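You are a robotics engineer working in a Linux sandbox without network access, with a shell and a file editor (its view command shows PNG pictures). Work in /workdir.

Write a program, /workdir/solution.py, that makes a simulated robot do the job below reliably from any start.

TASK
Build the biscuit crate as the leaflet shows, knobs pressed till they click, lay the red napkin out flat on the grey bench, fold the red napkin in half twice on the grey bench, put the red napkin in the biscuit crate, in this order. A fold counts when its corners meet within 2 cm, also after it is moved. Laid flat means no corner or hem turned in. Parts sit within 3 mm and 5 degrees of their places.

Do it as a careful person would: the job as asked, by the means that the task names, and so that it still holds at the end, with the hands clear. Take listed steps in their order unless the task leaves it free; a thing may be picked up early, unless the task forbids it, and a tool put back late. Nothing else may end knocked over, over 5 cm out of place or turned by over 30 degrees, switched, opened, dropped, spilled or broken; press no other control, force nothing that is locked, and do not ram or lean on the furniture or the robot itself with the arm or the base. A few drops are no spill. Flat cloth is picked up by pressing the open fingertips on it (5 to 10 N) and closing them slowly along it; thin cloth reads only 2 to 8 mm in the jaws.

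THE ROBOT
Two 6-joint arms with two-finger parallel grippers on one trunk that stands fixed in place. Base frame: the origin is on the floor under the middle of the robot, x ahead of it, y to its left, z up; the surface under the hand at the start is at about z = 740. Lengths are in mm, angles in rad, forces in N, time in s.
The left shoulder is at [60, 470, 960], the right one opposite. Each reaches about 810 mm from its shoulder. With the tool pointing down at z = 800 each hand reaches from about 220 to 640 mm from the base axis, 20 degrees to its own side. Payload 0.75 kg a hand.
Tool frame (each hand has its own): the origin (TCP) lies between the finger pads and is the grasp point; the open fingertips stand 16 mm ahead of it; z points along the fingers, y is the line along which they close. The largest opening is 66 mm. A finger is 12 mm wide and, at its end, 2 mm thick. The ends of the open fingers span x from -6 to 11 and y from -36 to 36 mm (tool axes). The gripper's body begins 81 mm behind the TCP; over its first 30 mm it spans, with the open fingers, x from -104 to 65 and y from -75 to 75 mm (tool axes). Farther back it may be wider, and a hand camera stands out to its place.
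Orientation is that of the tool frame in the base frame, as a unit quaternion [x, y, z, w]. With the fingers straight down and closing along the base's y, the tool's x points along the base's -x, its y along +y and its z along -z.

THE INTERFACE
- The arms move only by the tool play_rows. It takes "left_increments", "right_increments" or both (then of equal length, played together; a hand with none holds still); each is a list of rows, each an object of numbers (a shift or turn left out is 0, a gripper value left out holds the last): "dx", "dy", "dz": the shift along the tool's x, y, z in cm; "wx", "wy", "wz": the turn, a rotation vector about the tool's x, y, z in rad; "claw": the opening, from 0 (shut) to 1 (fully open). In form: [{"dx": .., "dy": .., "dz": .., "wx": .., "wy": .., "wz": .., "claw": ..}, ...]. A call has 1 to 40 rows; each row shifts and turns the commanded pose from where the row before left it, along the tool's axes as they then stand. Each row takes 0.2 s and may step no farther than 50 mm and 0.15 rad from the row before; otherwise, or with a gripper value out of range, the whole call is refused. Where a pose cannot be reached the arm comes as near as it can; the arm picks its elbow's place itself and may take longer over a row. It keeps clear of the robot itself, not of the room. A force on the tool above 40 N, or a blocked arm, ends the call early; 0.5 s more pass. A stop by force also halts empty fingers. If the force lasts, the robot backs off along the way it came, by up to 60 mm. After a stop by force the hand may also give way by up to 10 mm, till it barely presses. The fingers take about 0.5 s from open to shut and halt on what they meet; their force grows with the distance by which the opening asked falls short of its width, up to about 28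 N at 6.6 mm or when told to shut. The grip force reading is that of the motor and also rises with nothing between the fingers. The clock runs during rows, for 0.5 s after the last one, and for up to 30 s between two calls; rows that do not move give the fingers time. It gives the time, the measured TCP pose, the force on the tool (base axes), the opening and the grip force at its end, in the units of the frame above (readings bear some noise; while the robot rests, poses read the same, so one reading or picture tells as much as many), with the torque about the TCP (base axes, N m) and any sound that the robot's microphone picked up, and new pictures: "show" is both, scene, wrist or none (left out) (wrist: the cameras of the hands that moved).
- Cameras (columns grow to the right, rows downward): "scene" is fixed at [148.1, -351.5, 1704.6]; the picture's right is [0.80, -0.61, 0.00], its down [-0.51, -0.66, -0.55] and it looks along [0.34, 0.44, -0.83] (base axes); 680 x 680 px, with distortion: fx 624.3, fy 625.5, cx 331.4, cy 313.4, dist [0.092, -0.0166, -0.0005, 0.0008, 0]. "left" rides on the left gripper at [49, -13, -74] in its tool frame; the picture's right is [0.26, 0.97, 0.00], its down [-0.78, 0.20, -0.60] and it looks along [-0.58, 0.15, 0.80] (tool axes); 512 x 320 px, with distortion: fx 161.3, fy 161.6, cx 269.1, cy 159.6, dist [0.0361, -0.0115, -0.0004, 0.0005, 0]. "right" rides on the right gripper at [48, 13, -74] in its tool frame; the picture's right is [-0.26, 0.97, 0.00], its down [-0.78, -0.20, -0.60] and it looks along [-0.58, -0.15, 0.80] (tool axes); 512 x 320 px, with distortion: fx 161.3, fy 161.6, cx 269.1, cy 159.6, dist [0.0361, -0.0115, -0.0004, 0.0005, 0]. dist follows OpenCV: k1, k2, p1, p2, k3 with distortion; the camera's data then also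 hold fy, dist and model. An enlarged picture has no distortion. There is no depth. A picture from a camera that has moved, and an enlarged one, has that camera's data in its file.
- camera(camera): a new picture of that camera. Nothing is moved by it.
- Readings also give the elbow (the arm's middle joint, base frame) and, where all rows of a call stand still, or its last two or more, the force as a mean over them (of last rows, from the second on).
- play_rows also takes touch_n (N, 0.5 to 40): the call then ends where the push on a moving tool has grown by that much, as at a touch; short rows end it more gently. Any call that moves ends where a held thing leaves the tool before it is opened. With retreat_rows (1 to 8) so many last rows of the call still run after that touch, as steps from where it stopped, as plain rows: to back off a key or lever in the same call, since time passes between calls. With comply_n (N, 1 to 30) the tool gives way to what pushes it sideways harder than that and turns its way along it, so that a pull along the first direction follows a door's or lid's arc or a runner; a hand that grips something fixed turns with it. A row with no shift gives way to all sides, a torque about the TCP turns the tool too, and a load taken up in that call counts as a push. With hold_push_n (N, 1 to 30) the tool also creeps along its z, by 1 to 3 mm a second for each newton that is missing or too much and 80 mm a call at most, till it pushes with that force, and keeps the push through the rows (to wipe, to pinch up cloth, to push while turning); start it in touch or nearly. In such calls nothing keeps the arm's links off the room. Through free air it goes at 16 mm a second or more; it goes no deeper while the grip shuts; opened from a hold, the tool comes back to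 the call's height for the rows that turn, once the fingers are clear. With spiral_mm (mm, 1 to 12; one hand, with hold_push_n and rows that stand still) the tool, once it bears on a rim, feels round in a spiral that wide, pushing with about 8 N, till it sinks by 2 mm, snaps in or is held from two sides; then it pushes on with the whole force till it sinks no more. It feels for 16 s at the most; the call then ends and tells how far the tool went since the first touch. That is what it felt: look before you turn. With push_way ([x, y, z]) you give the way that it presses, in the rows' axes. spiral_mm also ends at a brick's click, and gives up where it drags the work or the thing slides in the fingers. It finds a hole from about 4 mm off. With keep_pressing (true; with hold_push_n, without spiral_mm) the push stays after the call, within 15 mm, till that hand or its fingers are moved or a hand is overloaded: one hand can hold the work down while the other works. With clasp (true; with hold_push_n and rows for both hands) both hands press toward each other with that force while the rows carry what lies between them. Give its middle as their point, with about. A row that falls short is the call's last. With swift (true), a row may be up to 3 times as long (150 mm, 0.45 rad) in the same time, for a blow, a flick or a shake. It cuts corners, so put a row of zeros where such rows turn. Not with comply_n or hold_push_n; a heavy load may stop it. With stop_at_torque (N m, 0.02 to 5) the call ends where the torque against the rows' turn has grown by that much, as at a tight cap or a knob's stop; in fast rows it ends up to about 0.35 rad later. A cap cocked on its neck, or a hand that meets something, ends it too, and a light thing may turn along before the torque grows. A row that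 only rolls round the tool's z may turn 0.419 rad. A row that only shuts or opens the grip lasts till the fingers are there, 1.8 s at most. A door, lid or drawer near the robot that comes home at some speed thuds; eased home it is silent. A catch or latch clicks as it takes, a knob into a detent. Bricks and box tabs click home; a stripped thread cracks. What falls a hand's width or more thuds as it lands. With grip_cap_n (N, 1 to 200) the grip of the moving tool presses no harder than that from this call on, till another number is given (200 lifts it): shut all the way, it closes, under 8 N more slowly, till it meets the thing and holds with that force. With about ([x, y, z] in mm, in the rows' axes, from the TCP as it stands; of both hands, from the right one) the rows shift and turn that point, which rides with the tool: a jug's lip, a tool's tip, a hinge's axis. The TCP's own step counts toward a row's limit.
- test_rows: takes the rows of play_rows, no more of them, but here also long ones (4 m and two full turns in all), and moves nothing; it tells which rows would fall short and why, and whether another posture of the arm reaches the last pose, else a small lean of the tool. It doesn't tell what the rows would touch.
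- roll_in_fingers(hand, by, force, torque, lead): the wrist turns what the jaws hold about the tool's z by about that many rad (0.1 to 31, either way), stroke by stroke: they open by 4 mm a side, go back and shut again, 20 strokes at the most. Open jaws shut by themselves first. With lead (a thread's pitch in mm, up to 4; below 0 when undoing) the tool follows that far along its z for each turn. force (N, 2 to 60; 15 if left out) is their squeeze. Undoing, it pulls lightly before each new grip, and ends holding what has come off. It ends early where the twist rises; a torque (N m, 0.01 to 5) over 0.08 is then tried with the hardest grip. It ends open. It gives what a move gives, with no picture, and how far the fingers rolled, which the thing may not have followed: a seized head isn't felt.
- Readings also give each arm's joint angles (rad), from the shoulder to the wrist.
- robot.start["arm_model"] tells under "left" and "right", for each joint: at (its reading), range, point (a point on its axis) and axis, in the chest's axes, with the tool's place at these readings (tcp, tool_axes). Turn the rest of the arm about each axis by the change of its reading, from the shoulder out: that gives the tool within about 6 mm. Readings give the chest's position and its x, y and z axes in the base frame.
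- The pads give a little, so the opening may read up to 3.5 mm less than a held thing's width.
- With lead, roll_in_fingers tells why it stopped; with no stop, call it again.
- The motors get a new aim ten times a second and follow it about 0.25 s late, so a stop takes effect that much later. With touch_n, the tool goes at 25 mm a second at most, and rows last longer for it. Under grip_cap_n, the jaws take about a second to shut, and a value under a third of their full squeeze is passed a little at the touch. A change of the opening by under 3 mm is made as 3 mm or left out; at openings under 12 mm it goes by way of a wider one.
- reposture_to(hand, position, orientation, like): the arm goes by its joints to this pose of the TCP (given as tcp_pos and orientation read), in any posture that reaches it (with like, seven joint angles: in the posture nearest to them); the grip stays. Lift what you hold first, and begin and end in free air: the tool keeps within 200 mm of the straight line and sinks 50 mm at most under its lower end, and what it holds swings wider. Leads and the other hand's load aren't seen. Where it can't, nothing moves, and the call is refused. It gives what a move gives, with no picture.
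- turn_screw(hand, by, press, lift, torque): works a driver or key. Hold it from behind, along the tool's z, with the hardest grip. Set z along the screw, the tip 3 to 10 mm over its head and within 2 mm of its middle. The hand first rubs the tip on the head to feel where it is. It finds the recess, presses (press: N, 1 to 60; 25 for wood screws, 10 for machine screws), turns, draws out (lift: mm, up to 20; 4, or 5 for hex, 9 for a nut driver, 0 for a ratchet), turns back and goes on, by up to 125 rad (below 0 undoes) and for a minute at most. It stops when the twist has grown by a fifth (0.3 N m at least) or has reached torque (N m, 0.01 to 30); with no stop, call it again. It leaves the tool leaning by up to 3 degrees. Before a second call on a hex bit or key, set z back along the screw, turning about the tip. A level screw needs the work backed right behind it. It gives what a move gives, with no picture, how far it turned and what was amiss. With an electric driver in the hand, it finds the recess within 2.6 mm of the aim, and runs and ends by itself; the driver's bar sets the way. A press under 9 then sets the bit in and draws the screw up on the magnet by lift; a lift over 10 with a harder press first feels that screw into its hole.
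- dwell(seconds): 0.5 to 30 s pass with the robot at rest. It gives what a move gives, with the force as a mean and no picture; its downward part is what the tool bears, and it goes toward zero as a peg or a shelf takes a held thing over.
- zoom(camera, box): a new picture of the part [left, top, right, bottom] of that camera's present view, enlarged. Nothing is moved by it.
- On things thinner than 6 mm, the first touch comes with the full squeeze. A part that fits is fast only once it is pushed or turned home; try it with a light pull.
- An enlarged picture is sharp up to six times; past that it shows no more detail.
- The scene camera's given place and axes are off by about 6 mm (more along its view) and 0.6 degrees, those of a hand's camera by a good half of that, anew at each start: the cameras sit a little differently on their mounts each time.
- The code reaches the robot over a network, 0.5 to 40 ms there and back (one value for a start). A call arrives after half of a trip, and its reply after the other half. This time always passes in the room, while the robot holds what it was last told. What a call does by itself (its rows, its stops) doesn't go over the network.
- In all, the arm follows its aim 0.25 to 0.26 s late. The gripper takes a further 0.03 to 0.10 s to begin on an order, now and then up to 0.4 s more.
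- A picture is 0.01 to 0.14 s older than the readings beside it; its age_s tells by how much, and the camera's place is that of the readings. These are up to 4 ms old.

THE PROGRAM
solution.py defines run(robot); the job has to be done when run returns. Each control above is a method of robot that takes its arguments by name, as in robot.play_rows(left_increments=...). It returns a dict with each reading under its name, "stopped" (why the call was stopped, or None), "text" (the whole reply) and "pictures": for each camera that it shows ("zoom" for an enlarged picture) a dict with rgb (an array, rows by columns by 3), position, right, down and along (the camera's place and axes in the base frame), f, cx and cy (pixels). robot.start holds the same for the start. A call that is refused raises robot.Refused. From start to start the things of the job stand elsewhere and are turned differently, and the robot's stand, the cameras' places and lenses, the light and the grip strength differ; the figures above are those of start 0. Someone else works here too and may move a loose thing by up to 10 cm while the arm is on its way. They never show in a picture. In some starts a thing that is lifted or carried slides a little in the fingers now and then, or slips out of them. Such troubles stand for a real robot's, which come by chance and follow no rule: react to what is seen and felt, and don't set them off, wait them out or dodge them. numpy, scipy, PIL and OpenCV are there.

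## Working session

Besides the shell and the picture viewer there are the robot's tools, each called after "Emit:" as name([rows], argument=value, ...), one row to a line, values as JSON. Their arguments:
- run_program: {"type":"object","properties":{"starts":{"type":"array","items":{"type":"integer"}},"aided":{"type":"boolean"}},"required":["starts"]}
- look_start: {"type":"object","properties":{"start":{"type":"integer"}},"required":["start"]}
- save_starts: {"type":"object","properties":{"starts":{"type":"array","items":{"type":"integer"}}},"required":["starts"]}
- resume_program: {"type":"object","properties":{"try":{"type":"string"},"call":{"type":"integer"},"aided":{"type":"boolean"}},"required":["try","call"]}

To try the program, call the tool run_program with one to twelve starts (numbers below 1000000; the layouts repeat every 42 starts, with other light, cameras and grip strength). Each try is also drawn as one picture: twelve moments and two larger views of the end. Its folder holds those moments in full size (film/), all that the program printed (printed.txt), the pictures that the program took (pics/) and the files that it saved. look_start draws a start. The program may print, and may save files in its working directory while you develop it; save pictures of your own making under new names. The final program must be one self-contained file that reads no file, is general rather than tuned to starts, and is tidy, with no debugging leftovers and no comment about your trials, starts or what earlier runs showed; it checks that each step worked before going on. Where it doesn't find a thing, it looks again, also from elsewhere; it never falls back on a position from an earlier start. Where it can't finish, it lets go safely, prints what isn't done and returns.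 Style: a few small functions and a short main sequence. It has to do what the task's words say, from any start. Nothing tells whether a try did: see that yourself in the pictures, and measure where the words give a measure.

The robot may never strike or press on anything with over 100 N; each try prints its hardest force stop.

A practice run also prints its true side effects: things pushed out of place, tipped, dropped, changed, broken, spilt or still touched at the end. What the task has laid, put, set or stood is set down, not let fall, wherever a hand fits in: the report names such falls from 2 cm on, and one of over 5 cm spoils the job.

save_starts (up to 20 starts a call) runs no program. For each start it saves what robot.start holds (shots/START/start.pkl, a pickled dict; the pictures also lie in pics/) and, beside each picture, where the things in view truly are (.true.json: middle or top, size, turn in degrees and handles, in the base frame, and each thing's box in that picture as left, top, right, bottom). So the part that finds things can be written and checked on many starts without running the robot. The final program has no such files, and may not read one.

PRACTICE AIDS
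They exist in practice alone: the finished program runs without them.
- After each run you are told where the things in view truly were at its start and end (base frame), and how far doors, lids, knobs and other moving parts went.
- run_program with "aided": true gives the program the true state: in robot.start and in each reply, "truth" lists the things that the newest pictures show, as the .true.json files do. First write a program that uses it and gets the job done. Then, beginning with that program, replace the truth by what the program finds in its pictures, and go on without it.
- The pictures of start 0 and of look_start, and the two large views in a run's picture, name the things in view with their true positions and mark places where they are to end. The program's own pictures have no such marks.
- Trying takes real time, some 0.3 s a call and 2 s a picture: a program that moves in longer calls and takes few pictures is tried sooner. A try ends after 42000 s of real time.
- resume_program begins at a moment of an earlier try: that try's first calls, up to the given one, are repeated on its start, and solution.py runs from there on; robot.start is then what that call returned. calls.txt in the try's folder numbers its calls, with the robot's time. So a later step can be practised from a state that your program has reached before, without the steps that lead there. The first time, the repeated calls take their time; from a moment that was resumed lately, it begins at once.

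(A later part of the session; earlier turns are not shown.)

```bash
cd /workdir; cat lib/f_parts.py; ls runs/166_start93 | grep -E 'v01[4-7]'; python3 - <<'EOF'
import cv2,glob,numpy as np
fs=sorted(glob.glob('/workdir/runs/166_start93/v01[4-7]*_watch.jpg'))
ims=[cv2.resize(cv2.imread(f),None,fx=0.8,fy=0.8) for f in fs[1:]]
cv2.imwrite('/workdir/tmp/m.jpg',np.vstack(ims))
EOF
grep -h "misfit" runs/16[56]_*/log.txt runs/158_*/log.txt | awk '{print $4}' | sort | uniq -c; grep -B6 "misfit wiggled" runs/16[56]_*/log.txt runs/158_*/log.txt | grep misfit | cut -c1-150
```

```text
# ---------------------------------------------------------------- the parts of the crate

FLOOR, POST_TOP, PEG_TOP, PITCH = 8.0, 58.6, 77.6, 115.0     # heights over the bench; grooves and pegs lie at +-PITCH


def base_shape():
    plate = np.vstack([block([-125.5, 125.5], [-125.5, 125.5], [0, FLOOR]), block([-126, 126], [-126, 126], [0.5, 7.5])])
    ribs = [slab([(a, FLOOR), (b, FLOOR), (a, POST_TOP - 4), (b, POST_TOP - 4), (a + 1.5, POST_TOP), (b - 1.5, POST_TOP)],
                 [104, 110]) for a, b in ((104, 111.6), (118.4, 126))]
    post = [block([110, 126], [110, 126], [FLOOR, POST_TOP]), *ribs, *(rib[:, [1, 0, 2]] for rib in ribs),
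            lathe([(3.9, POST_TOP), (3.9, PEG_TOP - 3), (2.8, PEG_TOP)], (PITCH, PITCH))]
    return Shape("wood", [plate] + [solid @ turn(Z, 90 * k).T for k in range(4) for solid in post])


def side_shape(colour):
    arch = slab([(90 * np.cos(a), 50 + 22 * np.sin(a)) for a in np.linspace(0, np.pi, 25)], [-3, 3])
    return Shape(colour, [block([-109, 109], [-3, 3], [0, 50])] + [arch] * (colour == "cream"))


def rail_shape():
    leg = [(46.8, 8), (37.3, 8), (37.3, 32)] + [(35.5 + 11.3 * np.cos(a), 30.7 + 11.3 * np.sin(a)) for a in np.linspace(0, np.pi / 2, 5)]
    solids = [block([-126, 126], [-11, 11], [0, 8]), block([-37.5, 37.5], [-6, 6], [32, 42])]
    return Shape("brown", solids + [slab([(s * x, z) for x, z in leg], [-6, 6]) for s in (1, -1)],
                 holes=[(np.array([s * PITCH, 0, 8]), 4.35) for s in (1, -1)])


BASE, RAIL = base_shape(), rail_shape()
RED, CREAM, GREEN = map(side_shape, ("red", "cream", "green"))
KNOB = Shape("red", [lathe([(8.8, 0), (8.8, 10.7)]), lathe([(8.8, 10.7), (11, 15.4), (11, 20), (7.8, 26), (3, 28)])])
BULB = np.array([0, 0, 17.7])            # the middle of a knob's head
RACK = Shape("grey", [block([-121, 121], [-68, 68], [0, 11.5])])
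BOARD = Shape("grey", [block([-185, 135], [-75, 150], [-8, 0]), block([-100, 100], [75, 150], [0, 12])]
              + [lathe([(3, 0), (3, 8)], (-165, 37.5 + y), 8) for y in (-80, -27, 27, 80)], spacing=50)
v0145_watch.jpg
v0151_watch.jpg
v0156_watch.jpg
v0161_watch.jpg
v0168_watch.jpg
v0174_watch.jpg
     66 25.00
     44 33.00
     22 43.00
    150 56.60
    104 83.60
     46 93.60
    205 down
    213 in
     19 wiggled
runs/165_start45/log.txt- 261 #254    misfit 83.60 [-3.1  0.4 65.6 -3.4  3.5 54.3]
runs/165_start45/log.txt- 266 #260    misfit 56.60 [-3.5  0.8 66.7 -4.   0.3 51.6]
runs/165_start45/log.txt- 271 #265    misfit in [-1.8 -0.3 49.1 -2.3  0.8 33.5]
runs/165_start45/log.txt: 278 #270    misfit wiggled [-2.   0.2 49.8 -3.9 -0.  20.6]
runs/165_start48/log.txt- 148 #146    misfit 83.60 [ 3.2  0.3 78.3  3.2 -0.1 79.6]
runs/165_start48/log.txt- 153 #152    misfit 56.60 [-0.4  1.7 53.6 -0.4  2.2 54.3]
runs/165_start48/log.txt- 157 #157    misfit in [-1.4 -1.1 48.2 -1.7 -0.2 37.7]
runs/165_start48/log.txt: 164 #162    misfit wiggled [ 0.1 -0.1 35.8 -0.2  0.3 23.5]
runs/165_start50/log.txt- 213 #215    misfit 83.60 [-2.   0.5 80.7 -2.   0.1 81.7]
runs/165_start50/log.txt- 218 #221    misfit 56.60 [-1.4 -0.2 55.9 -1.4  0.5 54.4]
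runs/165_start50/log.txt- 222 #226    misfit in [ 1.5 -0.1 35.3  1.2 -1.2 48. ]
runs/165_start50/log.txt: 229 #231    misfit wiggled [ 0.8  0.3 31.2  0.4  0.8 43.5]
runs/165_start60/log.txt- 327 #323    misfit 33.00 [ 1.4 -1.4 25.1  1.4 -2.1 26.8]
runs/165_start60/log.txt- 331 #329    misfit 25.00 [ 1.2 -1.  17.   1.2 -1.2 16.5]
runs/165_start60/log.txt- 335 #334    misfit in [ 0.   0.9 14.9 -0.1  0.3  9.3]
runs/165_start60/log.txt: 343 #339    misfit wiggled [0.3 0.7 8.8 0.2 0.3 2.2]
runs/165_start79/log.txt- 184 #180    misfit 83.60 [-0.1  1.2 74.6 -0.1  0.3 76.1]
runs/165_start79/log.txt- 188 #186    misfit 56.60 [ 0.4  0.  56.4  0.4  1.  54.6]
runs/165_start79/log.txt- 192 #191    misfit in [-0.1 -0.2 47.8 -0.3  1.1 37. ]
runs/165_start79/log.txt: 199 #196    misfit wiggled [ 0.2  0.1 43.3 -0.2  1.3 29.8]
runs/166_start85/log.txt- 188 #200    misfit 93.60 [ 1.8  2.2 91.8  1.8  0.8 91.8]
runs/166_start85/log.txt- 193 #206    misfit 56.60 [-0.2  0.5 56.6 -0.2 -0.8 56.7]
runs/166_start85/log.txt- 197 #211    misfit in [ 1.2  0.2 36.7  0.9 -1.3 47.6]
runs/166_start85/log.txt: 204 #216    misfit wiggled [ 0.2 -0.3 32.1  0.  -0.8 41.8]
runs/166_start87/log.txt- 205 #185    misfit 56.60 [-0.7 -0.3 54.6 -0.7  0.  54.4]
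runs/166_start87/log.txt- 211 #190    misfit in [ 1.2  0.6 37.2  0.9 -0.7 48.5]
runs/166_start87/log.txt: 219 #195    misfit wiggled [-1.2  1.2 28.8 -1.5  0.2 41.5]
runs/166_start93/log.txt- 143 #145    misfit 93.60 [ 3.3  0.2 88.3  3.3 -0.3 89.3]
runs/166_start93/log.txt- 148 #151    misfit 56.60 [ 1.5  0.1 54.4  1.5  0.9 55.8]
runs/166_start93/log.txt- 152 #156    misfit in [-0.3 -0.3 47.8 -0.7 -1.2 33.7]
runs/166_start93/log.txt: 159 #161    misfit wiggled [ 0.1 -0.5 47.8 -1.5 -0.2 20.9]
runs/166_start96/log.txt- 191 #198    misfit 93.60 [ 1.7  2.2 92.3  1.6  0.2 94.9]
runs/166_start96/log.txt- 196 #204    misfit 56.60 [ 1.2  1.  52.7  1.   1.  63.3]
runs/166_start96/log.txt- 201 #209    misfit in [ 0.4 -0.3 35.4  0.1  0.1 47.2]
runs/166_start96/log.txt: 208 #214    misfit wiggled [-0.1 -1.  27.4 -0.7 -2.  42.9]
runs/158_start47/log.txt- 204 #200    misfit 83.60 [ 6.3 -0.4 80.8  6.3 -2.  84.8]
runs/158_start47/log.txt- 209 #206    misfit 56.60 [-1.1  0.7 56.8 -1.1  1.2 56.1]
runs/158_start47/log.txt- 213 #211    misfit in [ 1.7  0.  34.7  1.2  2.9 50.2]
runs/158_start47/log.txt: 220 #216    misfit wiggled [ 1.5 -0.7 25.7  0.4 -1.  48.6]
runs/158_start47/log.txt- 265 #259    misfit 83.60 [ 4.2 -2.9 55.3  3.9 -3.1 66.9]
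runs/158_start47/log.txt- 270 #265    misfit 56.60 [ 0.3  1.3 55.6  0.3  2.4 55.4]
runs/158_start47/log.txt- 274 #270    misfit in [ 2.5 -0.3 36.2  2.1  0.8 49.4]
runs/158_start47/log.txt: 281 #275    misfit wiggled [ 2.2  0.7 27.3  1.3  0.6 48. ]
runs/158_start47/log.txt- 287 #282    misfit 83.60 [ 1.7 -0.5 81.5  1.7 -0.4 83. ]
runs/158_start47/log.txt- 292 #288    misfit 56.60 [ 0.1  1.  56.1  0.1  1.9 55.7]
runs/158_start47/log.txt- 296 #293    misfit in [ 1.3 -0.8 37.6  1.2 -0.6 46.1]
runs/158_start47/log.txt: 303 #298    misfit wiggled [-0.3  0.9 31.7 -0.4  0.7 39.3]
runs/158_start61/log.txt- 239 #233    misfit 83.60 [ 2.2 -0.3 80.9  2.2 -2.3 82.9]
runs/158_start61/log.txt- 243 #239    misfit 56.60 [-0.1 -0.5 54.9 -0.1 -0.7 54.8]
runs/158_start61/log.txt- 247 #244    misfit in [ 0.8  0.2 37.5  0.6 -0.4 47.3]
runs/158_start61/log.txt: 254 #249    misfit wiggled [-0.1 -0.1 32.9 -0.2 -0.7 40.6]
runs/158_start64/log.txt- 354 #346    misfit 33.00 [ 4.3 -0.7 28.1  4.3 -1.  30.5]
runs/158_start64/log.txt- 358 #352    misfit 25.00 [-0.3 -2.4 18.3 -0.3 -1.2 16.7]
runs/158_start64/log.txt- 362 #357    misfit in [-0.2  0.9 15.8 -0.4  0.5  6. ]
runs/158_start64/log.txt: 369 #362    misfit wiggled [-0.5  0.5  4.5 -0.5  0.2  5.4]
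runs/158_start83/log.txt- 235 #229    misfit 83.60 [ 1.   1.5 81.3  1.  -0.9 81.9]
runs/158_start83/log.txt- 240 #235    misfit 56.60 [ 1.1  0.8 49.6  0.7  0.6 63.1]
runs/158_start83/log.txt- 245 #240    misfit in [-0.1 -1.1 32.3 -0.7  0.6 48.4]
runs/158_start83/log.txt: 252 #245    misfit wiggled [ 1.1 -0.9 25.6 -0.  -2.  47.8]
runs/158_start83/log.txt- 258 #252    misfit 83.60 [ 0.2 -0.2 82.9  0.2 -0.4 84.3]
runs/158_start83/log.txt- 263 #258    misfit 56.60 [ 0.2 -0.5 49.9 -0.1  0.7 61.8]
runs/158_start83/log.txt- 268 #263    misfit in [ 0.1 -0.9 34.3 -0.4  1.1 48.6]
runs/158_start83/log.txt: 275 #268    misfit wiggled [ 1.2 -1.3 23.5 -0.2 -1.5 49.4]
runs/158_start83/log.txt- 287 #281    misfit 56.60 [ 1.2  0.1 48.1  0.7 -0.4 63.3]
runs/158_start83/log.txt- 292 #286    misfit in [ 4.3 -1.  22.4  0.6  0.7 63.5]
runs/158_start83/log.txt: 299 #291    misfit wiggled [ 5.2 -1.6 17.1  0.5  1.  63.2]
runs/158_start83/log.txt- 306 #298    misfit 83.60 [ 3.2  0.8 81.4  3.2 -2.1 82.6]
runs/158_start83/log.txt- 311 #304    misfit 56.60 [ 0.7  0.2 53.6  0.5 -0.6 62.6]
runs/158_start83/log.txt- 315 #309    misfit in [-0.2 -1.  34.1 -0.5 -0.4 46.3]
runs/158_start83/log.txt: 323 #314    misfit wiggled [-1.2 -1.1 27.8 -1.4 -2.8 37.4]
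runs/158_start83/log.txt- 352 #339    misfit 83.60 [ 3.7 -1.1 80.8  3.7 -0.3 82.7]
runs/158_start83/log.txt- 357 #345    misfit 56.60 [-1.4 -0.  54.8 -1.4  0.3 54.4]
runs/158_start83/log.txt- 361 #350    misfit in [ 3.5 -0.4 34.5  2.9 -3.2 50.9]
runs/158_start83/log.txt: 368 #355    misfit wiggled [ 2.6  1.5 28.7  1.6 -1.9 49.6]
```

View /workdir/tmp/m.jpg

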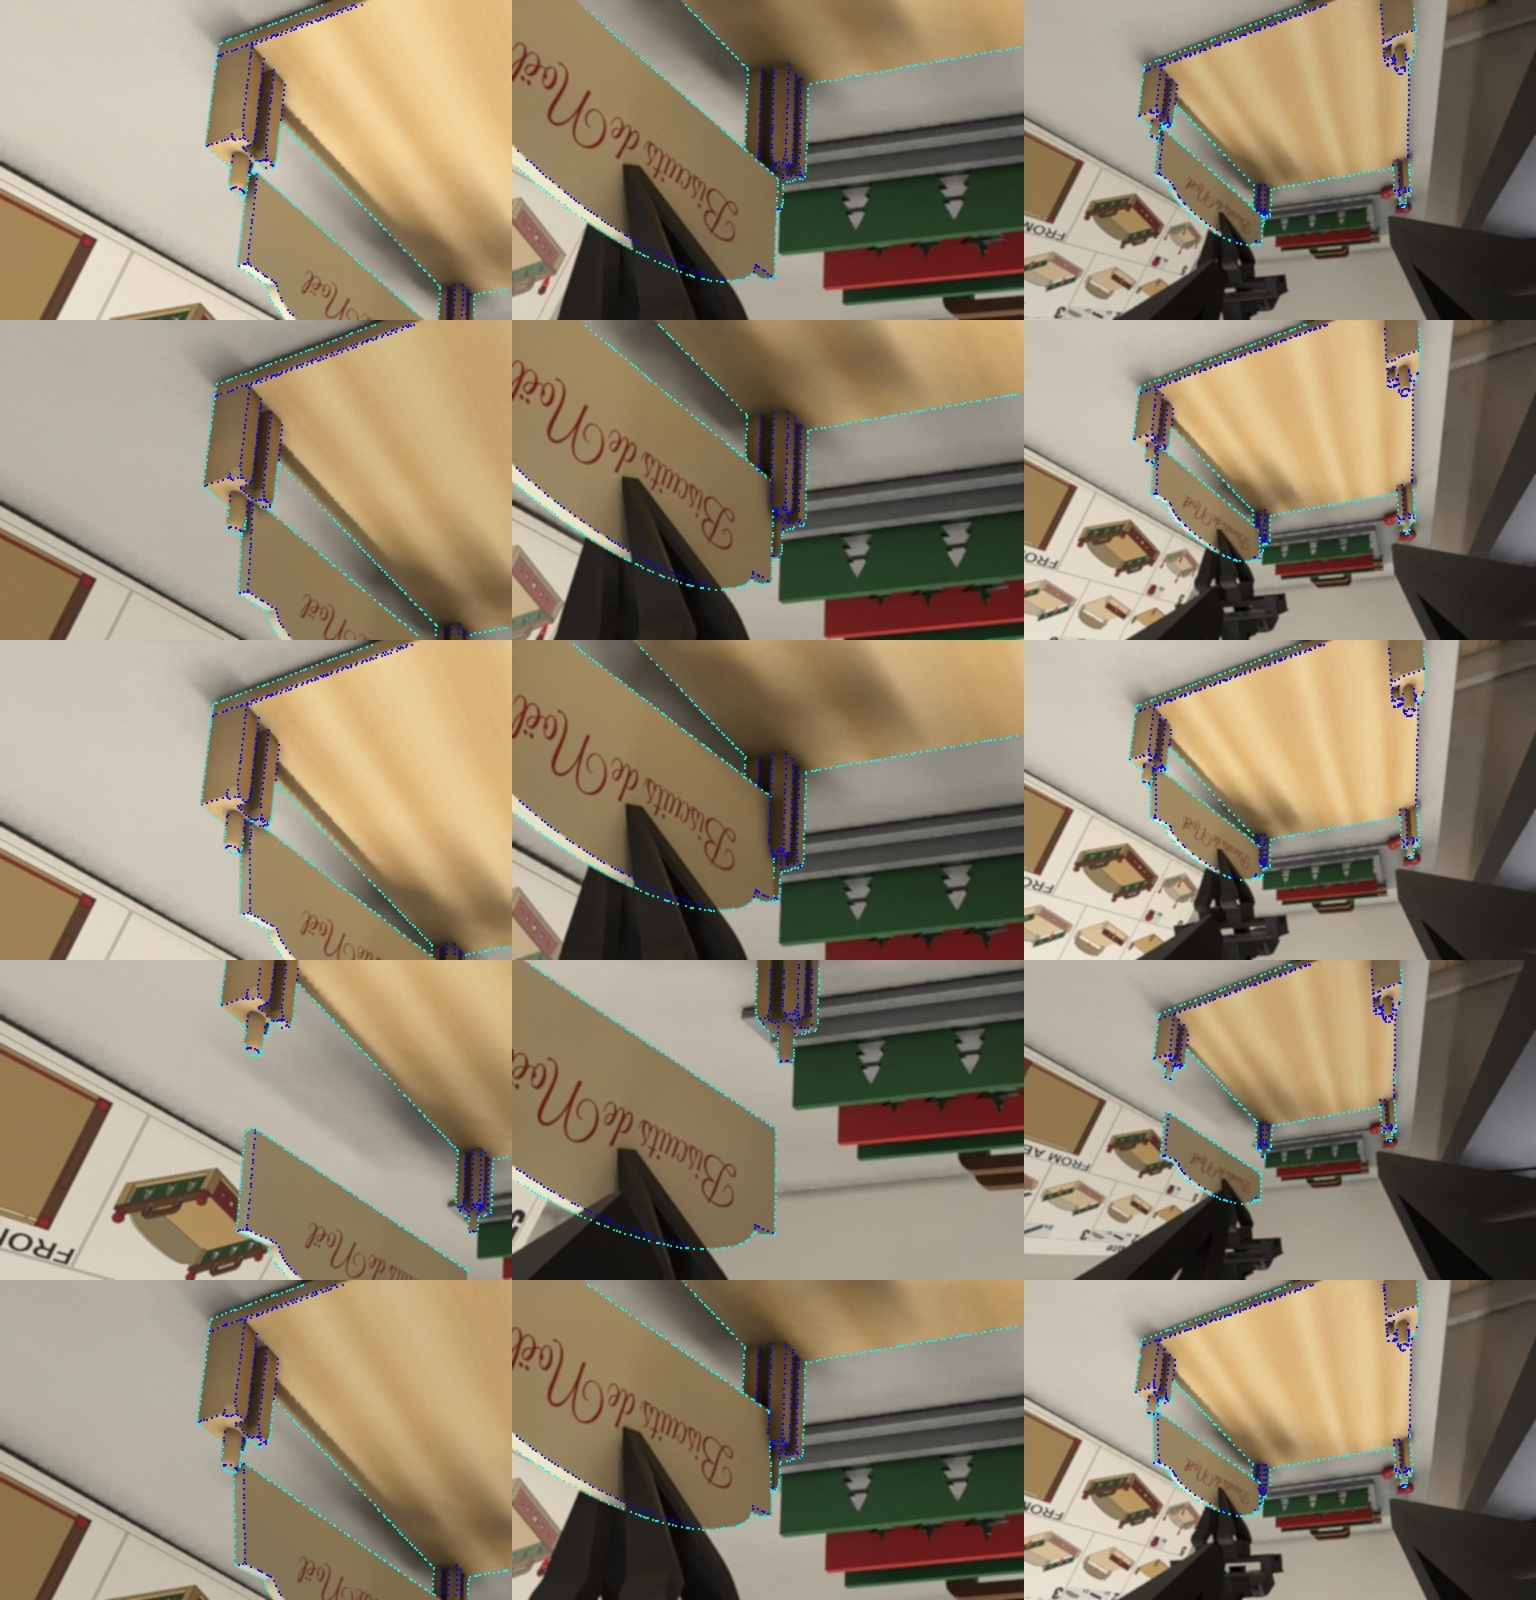

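```bash
cd /workdir; cat lib/k_knobs.py
```

```text
# ---------------------------------------------------------------- knobs

STATIONS = (([-100, 30, 0], 175, 68), ([-100, -150, 0], 130, 70), ([20, -20, 0], 150, 75), ([-70, -310, 0], 125, 68))    # from the board
PEG_OUT = PEG_TOP - POST_TOP - 8         # how far a peg stands out of its rail


def hand_points(opening):
    """Points all over the hand, in tool axes."""
    points = [block(*[np.linspace(a, b, (b - a) // 9 + 2) for a, b in box]) for box in HAND_BOXES]
    for z in np.r_[17:-10:-3, -10:-70:-8]:
        back, front, thick = (np.interp(z, [-45, -25, 0, 17], v) for v in ([-28, -20, -9, -1.5], [30, 24, 15, 9], [27, 22, 10, 2]))
        ys = opening / 2 + np.linspace(0, thick, 4)
        points.append(block(np.linspace(back, front, 6), np.r_[ys, -ys], [z]))
    return np.vstack(points)


def relief(things):
    """A function that tells how far points stay above the bench and the things on it."""
    heights = np.full((1800, 1200), BENCH, np.float32)
    for points in sorted((apply(t.T, v) for t in things for v in t.shape.vertices), key=lambda p: p[:, 2].max()):
        cv2.fillConvexPoly(heights, cv2.convexHull((points[:, :2] + [0, 900]).round().astype(np.int32)), points[:, 2].max())
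    heights = cv2.dilate(heights, np.ones((3, 3)))
    return lambda p: (p[:, 2] - heights[(p[:, 1] + 900).astype(int), p[:, 0].astype(int).clip(0)]).min()


def knob_at(head, tilt, toward):
    """The pose of a knob with its head at a point, tipped by tilt toward a heading."""
    return frame(head, turn(Z, toward) @ turn(Y, tilt)) @ frame(-BULB)


def tilt_of(T):
    return np.degrees(np.arccos(np.clip(T[2, 2], -1, 1)))


def match_knob(views, place, cell=0.7, half=48):
    """Rough poses of a knob near a place, the likeliest first: its outline is tried in all attitudes on the red in each picture."""
    span, patches = (np.arange(-half, half) + 0.5) * cell, []
    for picture, eye in views:
        sight = unit(place - eye.T[:3, 3])
        axes = np.array([unit(np.cross(sight, X)), unit(np.cross(sight, np.cross(sight, X)))])
        at = picture.project(place + span[None, :, None] * axes[0] + span[:, None, None] * axes[1], eye.T) - 0.5
        sign = 2 * picture.likeness("red") - 1 + 0.5 * picture.likeness("robot")
        patches.append((axes, cv2.remap(sign, at.astype(np.float32), None, cv2.INTER_LINEAR)))
    trials, rows = [], np.vstack([axes for axes, _ in patches] + [0.15 * Z])
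    for tilt, toward in [(0, 0)] + list(itertools.product((82, 102, 125, 163), range(0, 360, 12))):
        T, score, offsets = knob_at(np.zeros(3), tilt, toward), 0, []
        for axes, sign in patches:
            outline = np.zeros((60, 60), np.float32)
            for vertices in KNOB.vertices:
                cv2.fillConvexPoly(outline, cv2.convexHull(((apply(T, vertices) @ axes.T / cell + 29.5) * 8).astype(np.int32)), 1, shift=3)
            _, top, _, corner = cv2.minMaxLoc(cv2.matchTemplate(sign, outline, cv2.TM_CCORR))
            score, offsets = score + top, offsets + list((np.array(corner) + 30 - half) * cell)
        trials.append((score, shifted(T, place + np.linalg.lstsq(rows, offsets + [0], rcond=None)[0])))
    poses = []
    for _, T in sorted(trials, key=lambda trial: -trial[0]):
        if all(T[:3, 2] @ other[:3, 2] < 0.85 for other in poses):
            poses.append(T)
    return poses[:4]


def red_spots(cell, picture, eye):
    """The places of the small red patches on the bench that belong to nothing known."""
    known = [thing for thing in cell.built if thing.shape.colour in ("red", "cream")]
    taken = paint(known, lambda p: picture.project(p, eye), eye, tuple(picture.size)) >= 0
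    mask = (picture.likeness("red") > 0.5) & ~ndimage.binary_dilation(taken, iterations=4)
    _, _, stats, middles = cv2.connectedComponentsWithStats(mask.astype(np.uint8))
    low, high = (picture.on_level(middles[1:], eye, BENCH + up) for up in (14, 30))
    places = np.where(np.all(np.abs(apply(inv(cell.rack.T), high)[:, :2]) < [121, 68], axis=1, keepdims=True), high, low)
    areas = stats[1:, 4] * (apply(inv(eye), places)[:, 2] / picture.f) ** 2
    return [(area, p) for p, area in zip(places, areas) if 90 < area < 1500 and 225 < p[0] < 640 and -70 < p[1] < cell.left.wall + 20]


def spot_knobs(cell, station):
    """Places where loose knobs may lie, the likeliest first, as the left hand and the scene camera see them."""
    arm = cell.left
    offset, bearing, elevation = STATIONS[station % len(STATIONS)]
    target = apply(cell.rack.T, offset)
    arm.swing(aimed(arm, target, 320, bearing, elevation))
    arm.grip(OPENING, 1)
    spots = [spot for picture, eye in cell.views([target + block([-200, 300], [-400, 300], [0])], [arm]) for spot in red_spots(cell, picture, eye.T)]
    places = []
    for _, place in sorted(spots, key=lambda spot: abs(np.log(spot[0] / 480))):
        if all(np.linalg.norm(place - other) > 20 for other in places):
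            places.append(place)
    log('spots', np.array(places)[:, :2].ravel() if places else None)
    return places


def measure_knob(cell, place):
    """The knob at a place, seen from two sides; None if there is none."""
    arm, views, bearings = cell.left, [], []
    for turned, elevation in ((55, 62), (-55, 62), (0, 60), (110, 66), (-110, 66), (0, 85), (85, 50), (145, 55), (180, 70)):
        bearing = heading(arm.shoulder - place) + turned
        T = aimed(arm, place, 230, bearing, elevation, -0.4 * turned)
        if len(views) < 2 and arm.posture(T) is not None:
            arm.swing(T)
            arm.grip(OPENING, 1)
            views += cell.views([place + block([-26, 26], [-26, 26], [0])], [arm], scene=False)
    if not views:
        return None
    knobs = []
    for T in match_knob(views, place):
        knobs.append(Guess(T, KNOB, 3, (10, 10, 0)))
        cell.fit([(picture, Guess(eye.T, None, 1, 0.15)) for picture, eye in views], knobs[-1:], CLOSE)
    knob = max(knobs, key=lambda k: k.share)
    draw('knob', views, [knob], cell.things)
    log('knob', place, [round(k.share, 2) for k in knobs], apply(knob.T, 14 * Z), 'tilt', np.degrees(np.arccos(knob.T[2, 2])), heading(knob.T[:, 2]))
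    return knob if knob.share > 0.35 else None


def knob_hold(lean, flip, depth, spin=0):
    return frame(BULB, turn(Z, spin) @ turn(Y, lean) @ pointing_down(flip)) @ frame([-3, 0, -depth])


def knob_holds(arm, T, things, rise=0.0):
    """For each way to hold a knob, the easiest tool pose at which the hand has it at T: its cost, the pose, and the posture above it."""
    T = knob_at(apply(T, BULB), tilt_of(T), heading(T[:, 2]))
    hand, room_over, best = hand_points(30), relief(things), {}
    for *way, spin in itertools.product(range(0, 180, 6), (0, 180), (10.5, 13), range(0, 360, 10)):
        pose = T @ knob_hold(*way, spin)
        slant = 180 - tilt_of(pose)
        if slant < 68 and abs(pose[2, 1]) < 0.52 and (room := room_over(apply(pose, hand)) + rise) > -2.5:
            cost = (slant / 35) ** 2 + 6 * pose[2, 1] ** 2 + np.exp(1 - 0.5 * room) * 0.5 + 0.4 * (way[2] > 11)
            least = best.get(tuple(way), (np.inf,))[0]
            if cost < least and cost + (way_up := column(arm, pose, CARRY))[0] < least:
                best[tuple(way)] = cost + way_up[0], pose, way_up[1]
    return best


def plan_knob(cell, takes, seats):
    """The easiest move of a knob to any of the seats: cost, tool pose to take it, tool pose on it, and its pose at the end."""
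    plans = [(np.inf, None, None, None)]
    for ends in (knob_holds(cell.left, seat, cell.things + [Guess(cell.rack.T, BOARD)]) for seat in seats):
        plans += [(cost + ends[way][0] + 0.3 * np.abs(q - ends[way][2]).max() + cell.chance.uniform(0, 0.4),
                   pose, knob_hold(*way), ends[way][1] @ inv(knob_hold(*way))) for way, (cost, pose, q) in takes.items() if way in ends]
    return min(plans, key=lambda plan: plan[0])


def knob_takes(cell, knob, places):
    """The ways to take a knob from where it lies. The bench is taken to be as high as the knob's underside."""
    things = cell.things + [Guess(cell.rack.T, BOARD)]
    rise = np.clip(-relief(things)(knob.corners[np.argsort(knob.corners[:, 2])[:1]]), -2, 4)
    others = [Guess(knob_at(p, 0, 0), KNOB) for p in places if np.linalg.norm((p - apply(knob.T, 14 * Z))[:2]) > 20]
    log('rise', rise)
    return knob_holds(cell.left, knob.T, things + others, rise)


def take_knob(cell, knob, pose):
    """Picks a knob up with the tool at this pose. False if it was not there, or did not stay in the fingers."""
    arm = cell.left
    swing_over(arm, pose, CARRY)
    arm.move(shifted(pose, 32 * Z), width=31, step=15, rest=1)
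    arm.settle()
    views = cell.views([knob.corners], [arm], scene=False)
    head = apply(knob.expect(knob.T, 3, (6, 6, 0)).T, BULB)
    cell.fit(views, [knob], (5,) + CLOSE)
    draw('pick', views, [knob], cell.things)
    log('pick', knob.share, apply(knob.T, BULB) - head, deg(gap(knob.prior, knob.T))[3:], 'tool', pose[:3, 2], pose[:3, 0])
    pose = shifted(pose, apply(knob.T, BULB) - head)
    if knob.share > 0.3 and arm.move(shifted(pose, 20 * Z), pose, step=5, rest=2):
        rep(arm, 'at')
        arm.grip(0, 6)
        rep(arm, 'shut')
        arm.rise(arm.goal[2, 3] + 20, 6)
    arm.rise(CARRY)
    return 15 < arm.width < 26


def watch_peg(cell, seat):
    """Turns the right hand's camera on the crate from where it leaves the left hand room over a peg."""
    x, y = (seat - cell.base.T)[:2, 3]
    watch_from(cell, -70 if max(x, y) < 0 else -110, 36 if y > 0 else 25)


def watch_knob(cell, knob, seat):
    """Fits the knob to what both hands see of it over its peg. False if it, or the crate, is not to be seen there."""
    rail = min((t for t in cell.built if t.shape is RAIL), key=lambda t: np.linalg.norm(t.T[:3, 3] - seat[:3, 3]))
    anchors = [Guess(cell.base.T, BASE), Guess(rail.T, RAIL, (0.3, 0.3, 0.2), 0.1)]
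    views = cell.views([np.vstack([knob.corners, seat[:3, 3] + block([-14, 14], [-14, 14], [-12])])], cell.arms, scene=False, trust=2)
    for _ in range(3):
        fit(views, [knob.expect(knob.T, 2.5, (7, 7, 0))] + anchors, [t for t in cell.built if t is not rail], (5,) + CLOSE)
        if knob.share > 0.6:
            break
    draw('peg', views, [knob] + anchors, [t for t in cell.built if t is not rail])
    arm = cell.left #D
    log('  peg', knob.share, [round(a.share, 2) for a in anchors], 'moved', deg(gap(knob.prior, knob.T)), 'off', knob.T[:3, 3] - seat[:3, 3], 'axis', np.degrees(knob.T[:2, 2]), 'err', gap(arm.goal, arm.pose)[:3], 'F', arm.force)
    return knob.share > 0.2 and max(anchor.share for anchor in anchors) > 0.25


def set_on_peg(cell, knob, hold, seat):
    """Lowers the knob in the left hand on to its peg and lets go. False if it does not go on."""
    arm, place = cell.left, inv(cell.base.T) @ seat

    def look():
        knob.T = arm.pose @ inv(hold)
        return watch_knob(cell, knob, seat) and arm.width > 12

    over = lambda up: shifted(seat @ hold, up * Z)
    is_on = lambda: knob.T[2, 3] - seat[2, 3] < PEG_OUT - 4 and np.linalg.norm((knob.T - seat)[:2, 3]) < 2.5
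    swing_over(arm, over(0), CARRY)
    for _ in range(5):
        for up, step in ((PEG_OUT + 14, 8), (PEG_OUT + 5, 3)):
            arm.move(over(arm.goal[2, 3] - over(0)[2, 3] - 3), over(up), step=step, rest=1)
            arm.settle()
            if not look():
                return False
            hold = inv(knob.T) @ arm.pose
        arm.move(over(PEG_OUT + 3), over(1), step=1.5, rest=2)
        look()
        if not is_on():
            wiggle(arm, 3, 0)
            look()
        if is_on():
            arm.relax(1)
            arm.grip(31)
            arm.rise(CARRY, 15)
            return True
        arm.rise(over(PEG_OUT + 35)[2, 3], 6)
        find_crate(cell)
        seat = cell.base.T @ place
    return False


def press_ways(cell, knob):
    """The ways to set the tips of the nearly shut fingers on top of a knob: cost, arm and tool pose."""
    hand, room_over = hand_points(4), relief([thing for thing in cell.things if thing is not knob])
    for lean, flip, spin in itertools.product(range(0, 41, 4), (0, 180), range(0, 360, 15)):
        R = turn(Z, spin) @ turn(Y, lean) @ pointing_down(flip)
        pose = frame(apply(knob.T, 28 * Z), R) @ frame([np.clip(25 * R[2, 0], -4.5, 4.5) - 3.75, 0, -TIP - 1])
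        if room_over(apply(pose, hand)) > 8:
            for arm in cell.arms:
                yield (lean / 10) ** 2 + column(arm, pose, CARRY)[0] + 1.5 * (arm is cell.right), arm, pose


def press_knob(cell, knob):
    """Presses a knob that sits on its peg, harder and harder. True if it clicked."""
    cost, arm, pose = min(press_ways(cell, knob), key=lambda way: way[0])
    log('press plan', cost, arm.side, pose[:3, 2], pose[:3, 1])
    clicks = arm.clicks
    if arm is cell.right:
        park(cell.left)
    else:
        watch_peg(cell, knob.T)
    swing_over(arm, pose, CARRY)
    arm.move(shifted(pose, 25 * Z), width=40, step=12, rest=1)
    arm.settle()
    seen = Guess(knob.T, KNOB, (3, 3, 0.5), 0)
    views = cell.views([knob.corners], [arm], scene=False)
    fit(views, [seen], [t for t in cell.things if t is not knob], (5,) + CLOSE)
    draw('press', views, [seen], [t for t in cell.things if t is not knob])
    log('  press look', seen.share, gap(knob.T, seen.T)[:3])
    if seen.share > 0.3:
        pose = shifted(pose, gap(knob.T, seen.T)[:3])
        arm.move(shifted(pose, 12 * Z), width=4, step=5, rest=3)
        arm.settle()
        arm.move(shifted(pose, -2 * Z), step=3, rest=1)
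        for force in (6, 10, 14, 18, 21, 24):
            ran = arm.lean_on(-force * Z)
            log('  lean', force, 'off', gap(pose, arm.pose)[:3], 'F', arm.force, 'w', arm.width)
            if not ran or arm.clicks > clicks or arm.pose[2, 3] < pose[2, 3] - 9:
                break
        arm.lean_on(0 * Z)
    arm.rise(CARRY, 12)
    if arm is cell.right:
        watch_from(cell, -110)
    return arm.clicks > clicks


def lay_knob(cell, pose):
    """Sets the knob in the left hand down, with the tool at about this pose."""
    arm = cell.left
    swing_over(arm, pose, CARRY)
    arm.move(shifted(pose, 25 * Z), step=15)
    arm.move(shifted(pose, -3 * Z), step=4, rest=2)
    arm.play([arm.goal] * 6, np.linspace(22, 34, 6))
    arm.rise(CARRY, 15)


def shift_knob(cell, knob, takes, places):
    """Lays a knob that cannot be taken for a peg on the empty board, where it can: on its side if possible, else as it lies now."""
    spots = [apply(cell.rack.T, [-85, y, 22]) for y in (17.5, -25, 55)]
    spot = next((spot for spot in spots if all(np.linalg.norm((spot - place)[:2]) > 38 for place in places)), spots[0])
    for tilt in (82, tilt_of(knob.T)):
        cost, pose, hold, seat = plan_knob(cell, takes, [knob_at(spot + 7 * (tilt < 45) * Z, tilt, toward) for toward in (90, 180, 270)])
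        log('plan rest', tilt, cost)
        if cost < 8.5:
            break
    if cost < np.inf and take_knob(cell, knob, pose):
        lay_knob(cell, seat @ hold)


def fit_knob(cell, knob, places, pegs):
    """Brings a knob on to one of the pegs, or to a better place for that. True if it is on."""
    takes = knob_takes(cell, knob, places)
    cost, pose, hold, seat = plan_knob(cell, takes, [cell.base.T @ peg for peg in pegs])
    log('plan', cost)
    if cost > 8.5:
        if (knob.T - cell.base.T)[1, 3] < PITCH + 50:
            move_crate(cell, cell.left, shifted(CRATE_AT, -70 * Y), 9)
            takes = knob_takes(cell, knob, places)
        return shift_knob(cell, knob, takes, places)
    watch_peg(cell, seat)
    if not take_knob(cell, knob, pose):
        return False
    log('seat', seat[:3, 3], 'tool', (seat @ hold)[:3, 2], (seat @ hold)[:3, 0])
    with contextlib.suppress(Failed):
        if set_on_peg(cell, knob, hold, seat):
            cell.built[knob] = min(pegs, key=lambda peg: np.linalg.norm(apply(cell.base.T, peg[:3, 3]) - seat[:3, 3]))
            cell.things.append(knob)
            cell.place_crate(cell.base.T)
            return True
    cell.left.rise(CARRY)
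    if cell.left.width > 12:
        lay_knob(cell, pose)


def fit_knobs(cell):
    """Sets a knob on each peg and presses it home."""
    pegs, tried = [frame([x, y, POST_TOP + 8]) for x in (-PITCH, PITCH) for y in (-PITCH, PITCH)], []
    watch_from(cell, -110)
    for _ in range(20):
        if cell.unpressed and not any(press_knob(cell, cell.unpressed) for _ in range(3)):
            log('NO CLICK')
            print("Not done: a knob is on its peg but was not heard to click.")
        cell.unpressed = None
        pegs = [peg for peg in pegs if not any(np.allclose(peg, place) for place in cell.built.values())]
        if not pegs:
            return
        log('== knob', len(pegs))
        keep_in_reach(cell)
        places, clicks = spot_knobs(cell, len(tried)), cell.left.clicks
        place = min(places, key=lambda p: sum(np.linalg.norm(p - other) < 20 for other in tried), default=None)
        knob = None if place is None else measure_knob(cell, place)
        find_crate(cell)
        if knob is None or not fit_knob(cell, knob, places, pegs):
            tried.append(np.zeros(3) if place is None else place)
        elif cell.left.clicks == clicks:
            cell.unpressed = knob
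    raise Failed("not all knobs are on")
```

```bash
cd /workdir; awk '$1>=380 && $1<=1163' runs/166_start104/log.txt | grep -E "== knob|press|SOUND|TRUTH|STOP|RETRY|CHECK" | cut -c1-170 | head -60; grep TRUTH runs/166_start104/log.txt | tail -3
```

```text
 382 #375    TRUTH red corner knob [392. 365. 773.]
 387 #377 == knob 4
 415 #399    TRUTH red corner knob [335. 394. 777.]
 457 #433 press plan 0.16 left [ 0.1 -0.  -1. ] [0.5 0.9 0. ]
 464 #440   press look 0.17 [-0.  -1.5  0. ]
 465 #441 press plan 0.16 left [ 0.1 -0.  -1. ] [0.5 0.9 0. ]
 470 #446   press look 0.16 [ 0.4 -1.5  0. ]
 471 #447 press plan 0.16 left [ 0.1 -0.  -1. ] [0.5 0.9 0. ]
 475 #452   press look 0.24 [ 0.2 -1.7  0. ]
 476 #453 == knob 3
 504 #472    TRUTH red corner knob [389. 367. 786.]
 528 #484 == knob 3
 557 #506    TRUTH red corner knob [311. 522. 770.]
 597 #536    STOP play_rows stopped in row 12 (left hand): the force on the tool passed its limit at 40 N (the readings are from after the stop); the commanded pose is no
 614 #552    STOP play_rows stopped in row 9 (left hand): the force on the tool passed its limit at 40 N (the readings are from after the stop); the commanded pose is now
 631 #568    STOP play_rows stopped in row 9 (left hand): the force on the tool passed its limit at 40 N (the readings are from after the stop); the commanded pose is now
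 649 #584    STOP play_rows stopped in row 8 (left hand): the force on the tool passed its limit at 40 N (the readings are from after the stop); the commanded pose is now
 677 #600 == knob 3
 704 #617    STOP play_rows stopped in row 7 (left hand): the force on the tool passed its limit at 45 N (the readings are from after the stop); the commanded pose is now
 706 #618 == knob 3
 715 #629 == knob 3
 769 #662 == knob 3
 821 #705 press plan 0.34 left [ 0.  -0.1 -1. ] [0.9 0.5 0. ]
 826 #710   press look 0.77 [ 2.  -0.6  0. ]
 832 #714    SOUND heard: snap
 836 #716 == knob 2
 862 #734    TRUTH red corner knob [275. 328. 768.]
 866 #737    TRUTH red corner knob [390. 327. 797.]
 869 #738    TRUTH red corner knob [391. 325. 772.]
 874 #740 == knob 2
 882 #751 == knob 2
 952 #804 press plan 0.00 left [ 0.  0. -1.] [0.7 0.7 0. ]
 957 #809   press look 0.84 [ 0.7 -1.1  0. ]
 964 #814    SOUND heard: snap
 967 #816 == knob 1
 976 #827 == knob 1
1104 #929 press plan 6.31 right [ 0.2  0.2 -0.9] [-0.7  0.7  0. ]
1112 #935   press look 0.79 [1.6 0.7 0.1]
1119 #939    SOUND heard: snap
1125 #942 CHECKPOINT built
1154 #959    TRUTH cream arched side [ 500. -312.  788.]
1154 #959    TRUTH green fir side [ 381. -424.  779.]
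1154 #959    TRUTH green fir side [ 390. -194.  775.]
1154 #959    TRUTH crate base [ 385. -309.  781.]
1154 #959    TRUTH red star side [ 271. -305.  777.]
1156 #960    TRUTH cream arched side [ 497. -401.  788.]
1156 #960    TRUTH green fir side [ 377. -511.  779.]
1156 #960    TRUTH green fir side [ 389. -281.  775.]
1156 #960    TRUTH crate base [ 383. -397.  782.]
1156 #960    TRUTH red star side [ 268. -391.  777.]
1163 #966 CHECKPOINT room
1693 #1260    TRUTH red corner knob [ 571. -222.  751.]
1693 #1260    TRUTH crate base [ 638. -359.  779.]
1693 #1260    TRUTH red star side [ 523. -359.  775.]
```

```bash
cd /workdir; ls; wc -l lib/*.py; cat mk.sh; cat exp/full.py
```

```text
exp
exp0.py
fake.py
last.sh
lastn.sh
lg.sh
lib
lib_v1
lib_v10
lib_v11
lib_v12
lib_v13
lib_v14
lib_v15
lib_v16
lib_v17
lib_v18
lib_v19
lib_v2
lib_v20
lib_v21
lib_v3
lib_v4
lib_v5
lib_v6
lib_v7
lib_v8
lib_v9
lk.py
load.py
lr.sh
mk.sh
mock.py
montage.py
pics
runs
shots
show.py
solution.py
start0
strip.py
sub.py
t1.py
t10.py
t11.py
t12.py
t13.py
t14.py
t15.py
t16.py
t17.py
t18.py
t19.py
t2.py
t20.py
t21.py
t22.py
t23.py
t24.py
t25.py
t26.py
t27.py
t28.py
t29.py
t3.py
t30.py
t31.py
t32.py
t33.py
t34.py
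t35.py
t36.py
t4.py
t40.py
t41.py
t42.py
t43.py
t5.py
t6.py
t7.py
t8.py
t9.py
tmp
    81 lib/a_geom.py
    38 lib/base0.py
    84 lib/c_eye.py
    65 lib/d_shape.py
   122 lib/dev.py
   178 lib/e_fit.py
    35 lib/f_parts.py
   302 lib/g_arm.py
   122 lib/h_cell.py
    30 lib/i_find.py
   279 lib/j_crate.py
   341 lib/k_knobs.py
   196 lib/l_napkin.py
   309 lib/m_hold.py
   233 lib/n_flat.py
   304 lib/o_fold.py
    87 lib/p_main.py
  2806 total
#!/bin/bash
# usage: mk.sh exp-file
cd /workdir; cat lib/[a-z]_*.py lib/dev.py "$@" > solution.py; python3 -c "import ast;ast.parse(open('solution.py').read())"


PATIENCE = 2400.0; PEEK[0] = False
_build = build_crate
def build_crate(cell):
    try: _build(cell)
    except (Failed, cell.robot.Refused) as e:
        log('BUILD FAILED', e); print('BUILD FAILED', e); free_hands(cell)
def peeking(f):
    def g(*a):
        PEEK[0] = True
        try: return f(*a)
        finally: PEEK[0] = False
    return g
lay_double, fold_again, press_fold, put_in = map(peeking, (lay_double, fold_again, press_fold, put_in))
_tidy = tidy_in_crate
def tidy_in_crate(cell):
    peeking(_tidy)(cell)
    log('STOWED'); print('stowed', CLOCK)
    if CLOCK[0] < PATIENCE - 300 and 'truth' in cell.robot.start: raise Failed('once more')
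```

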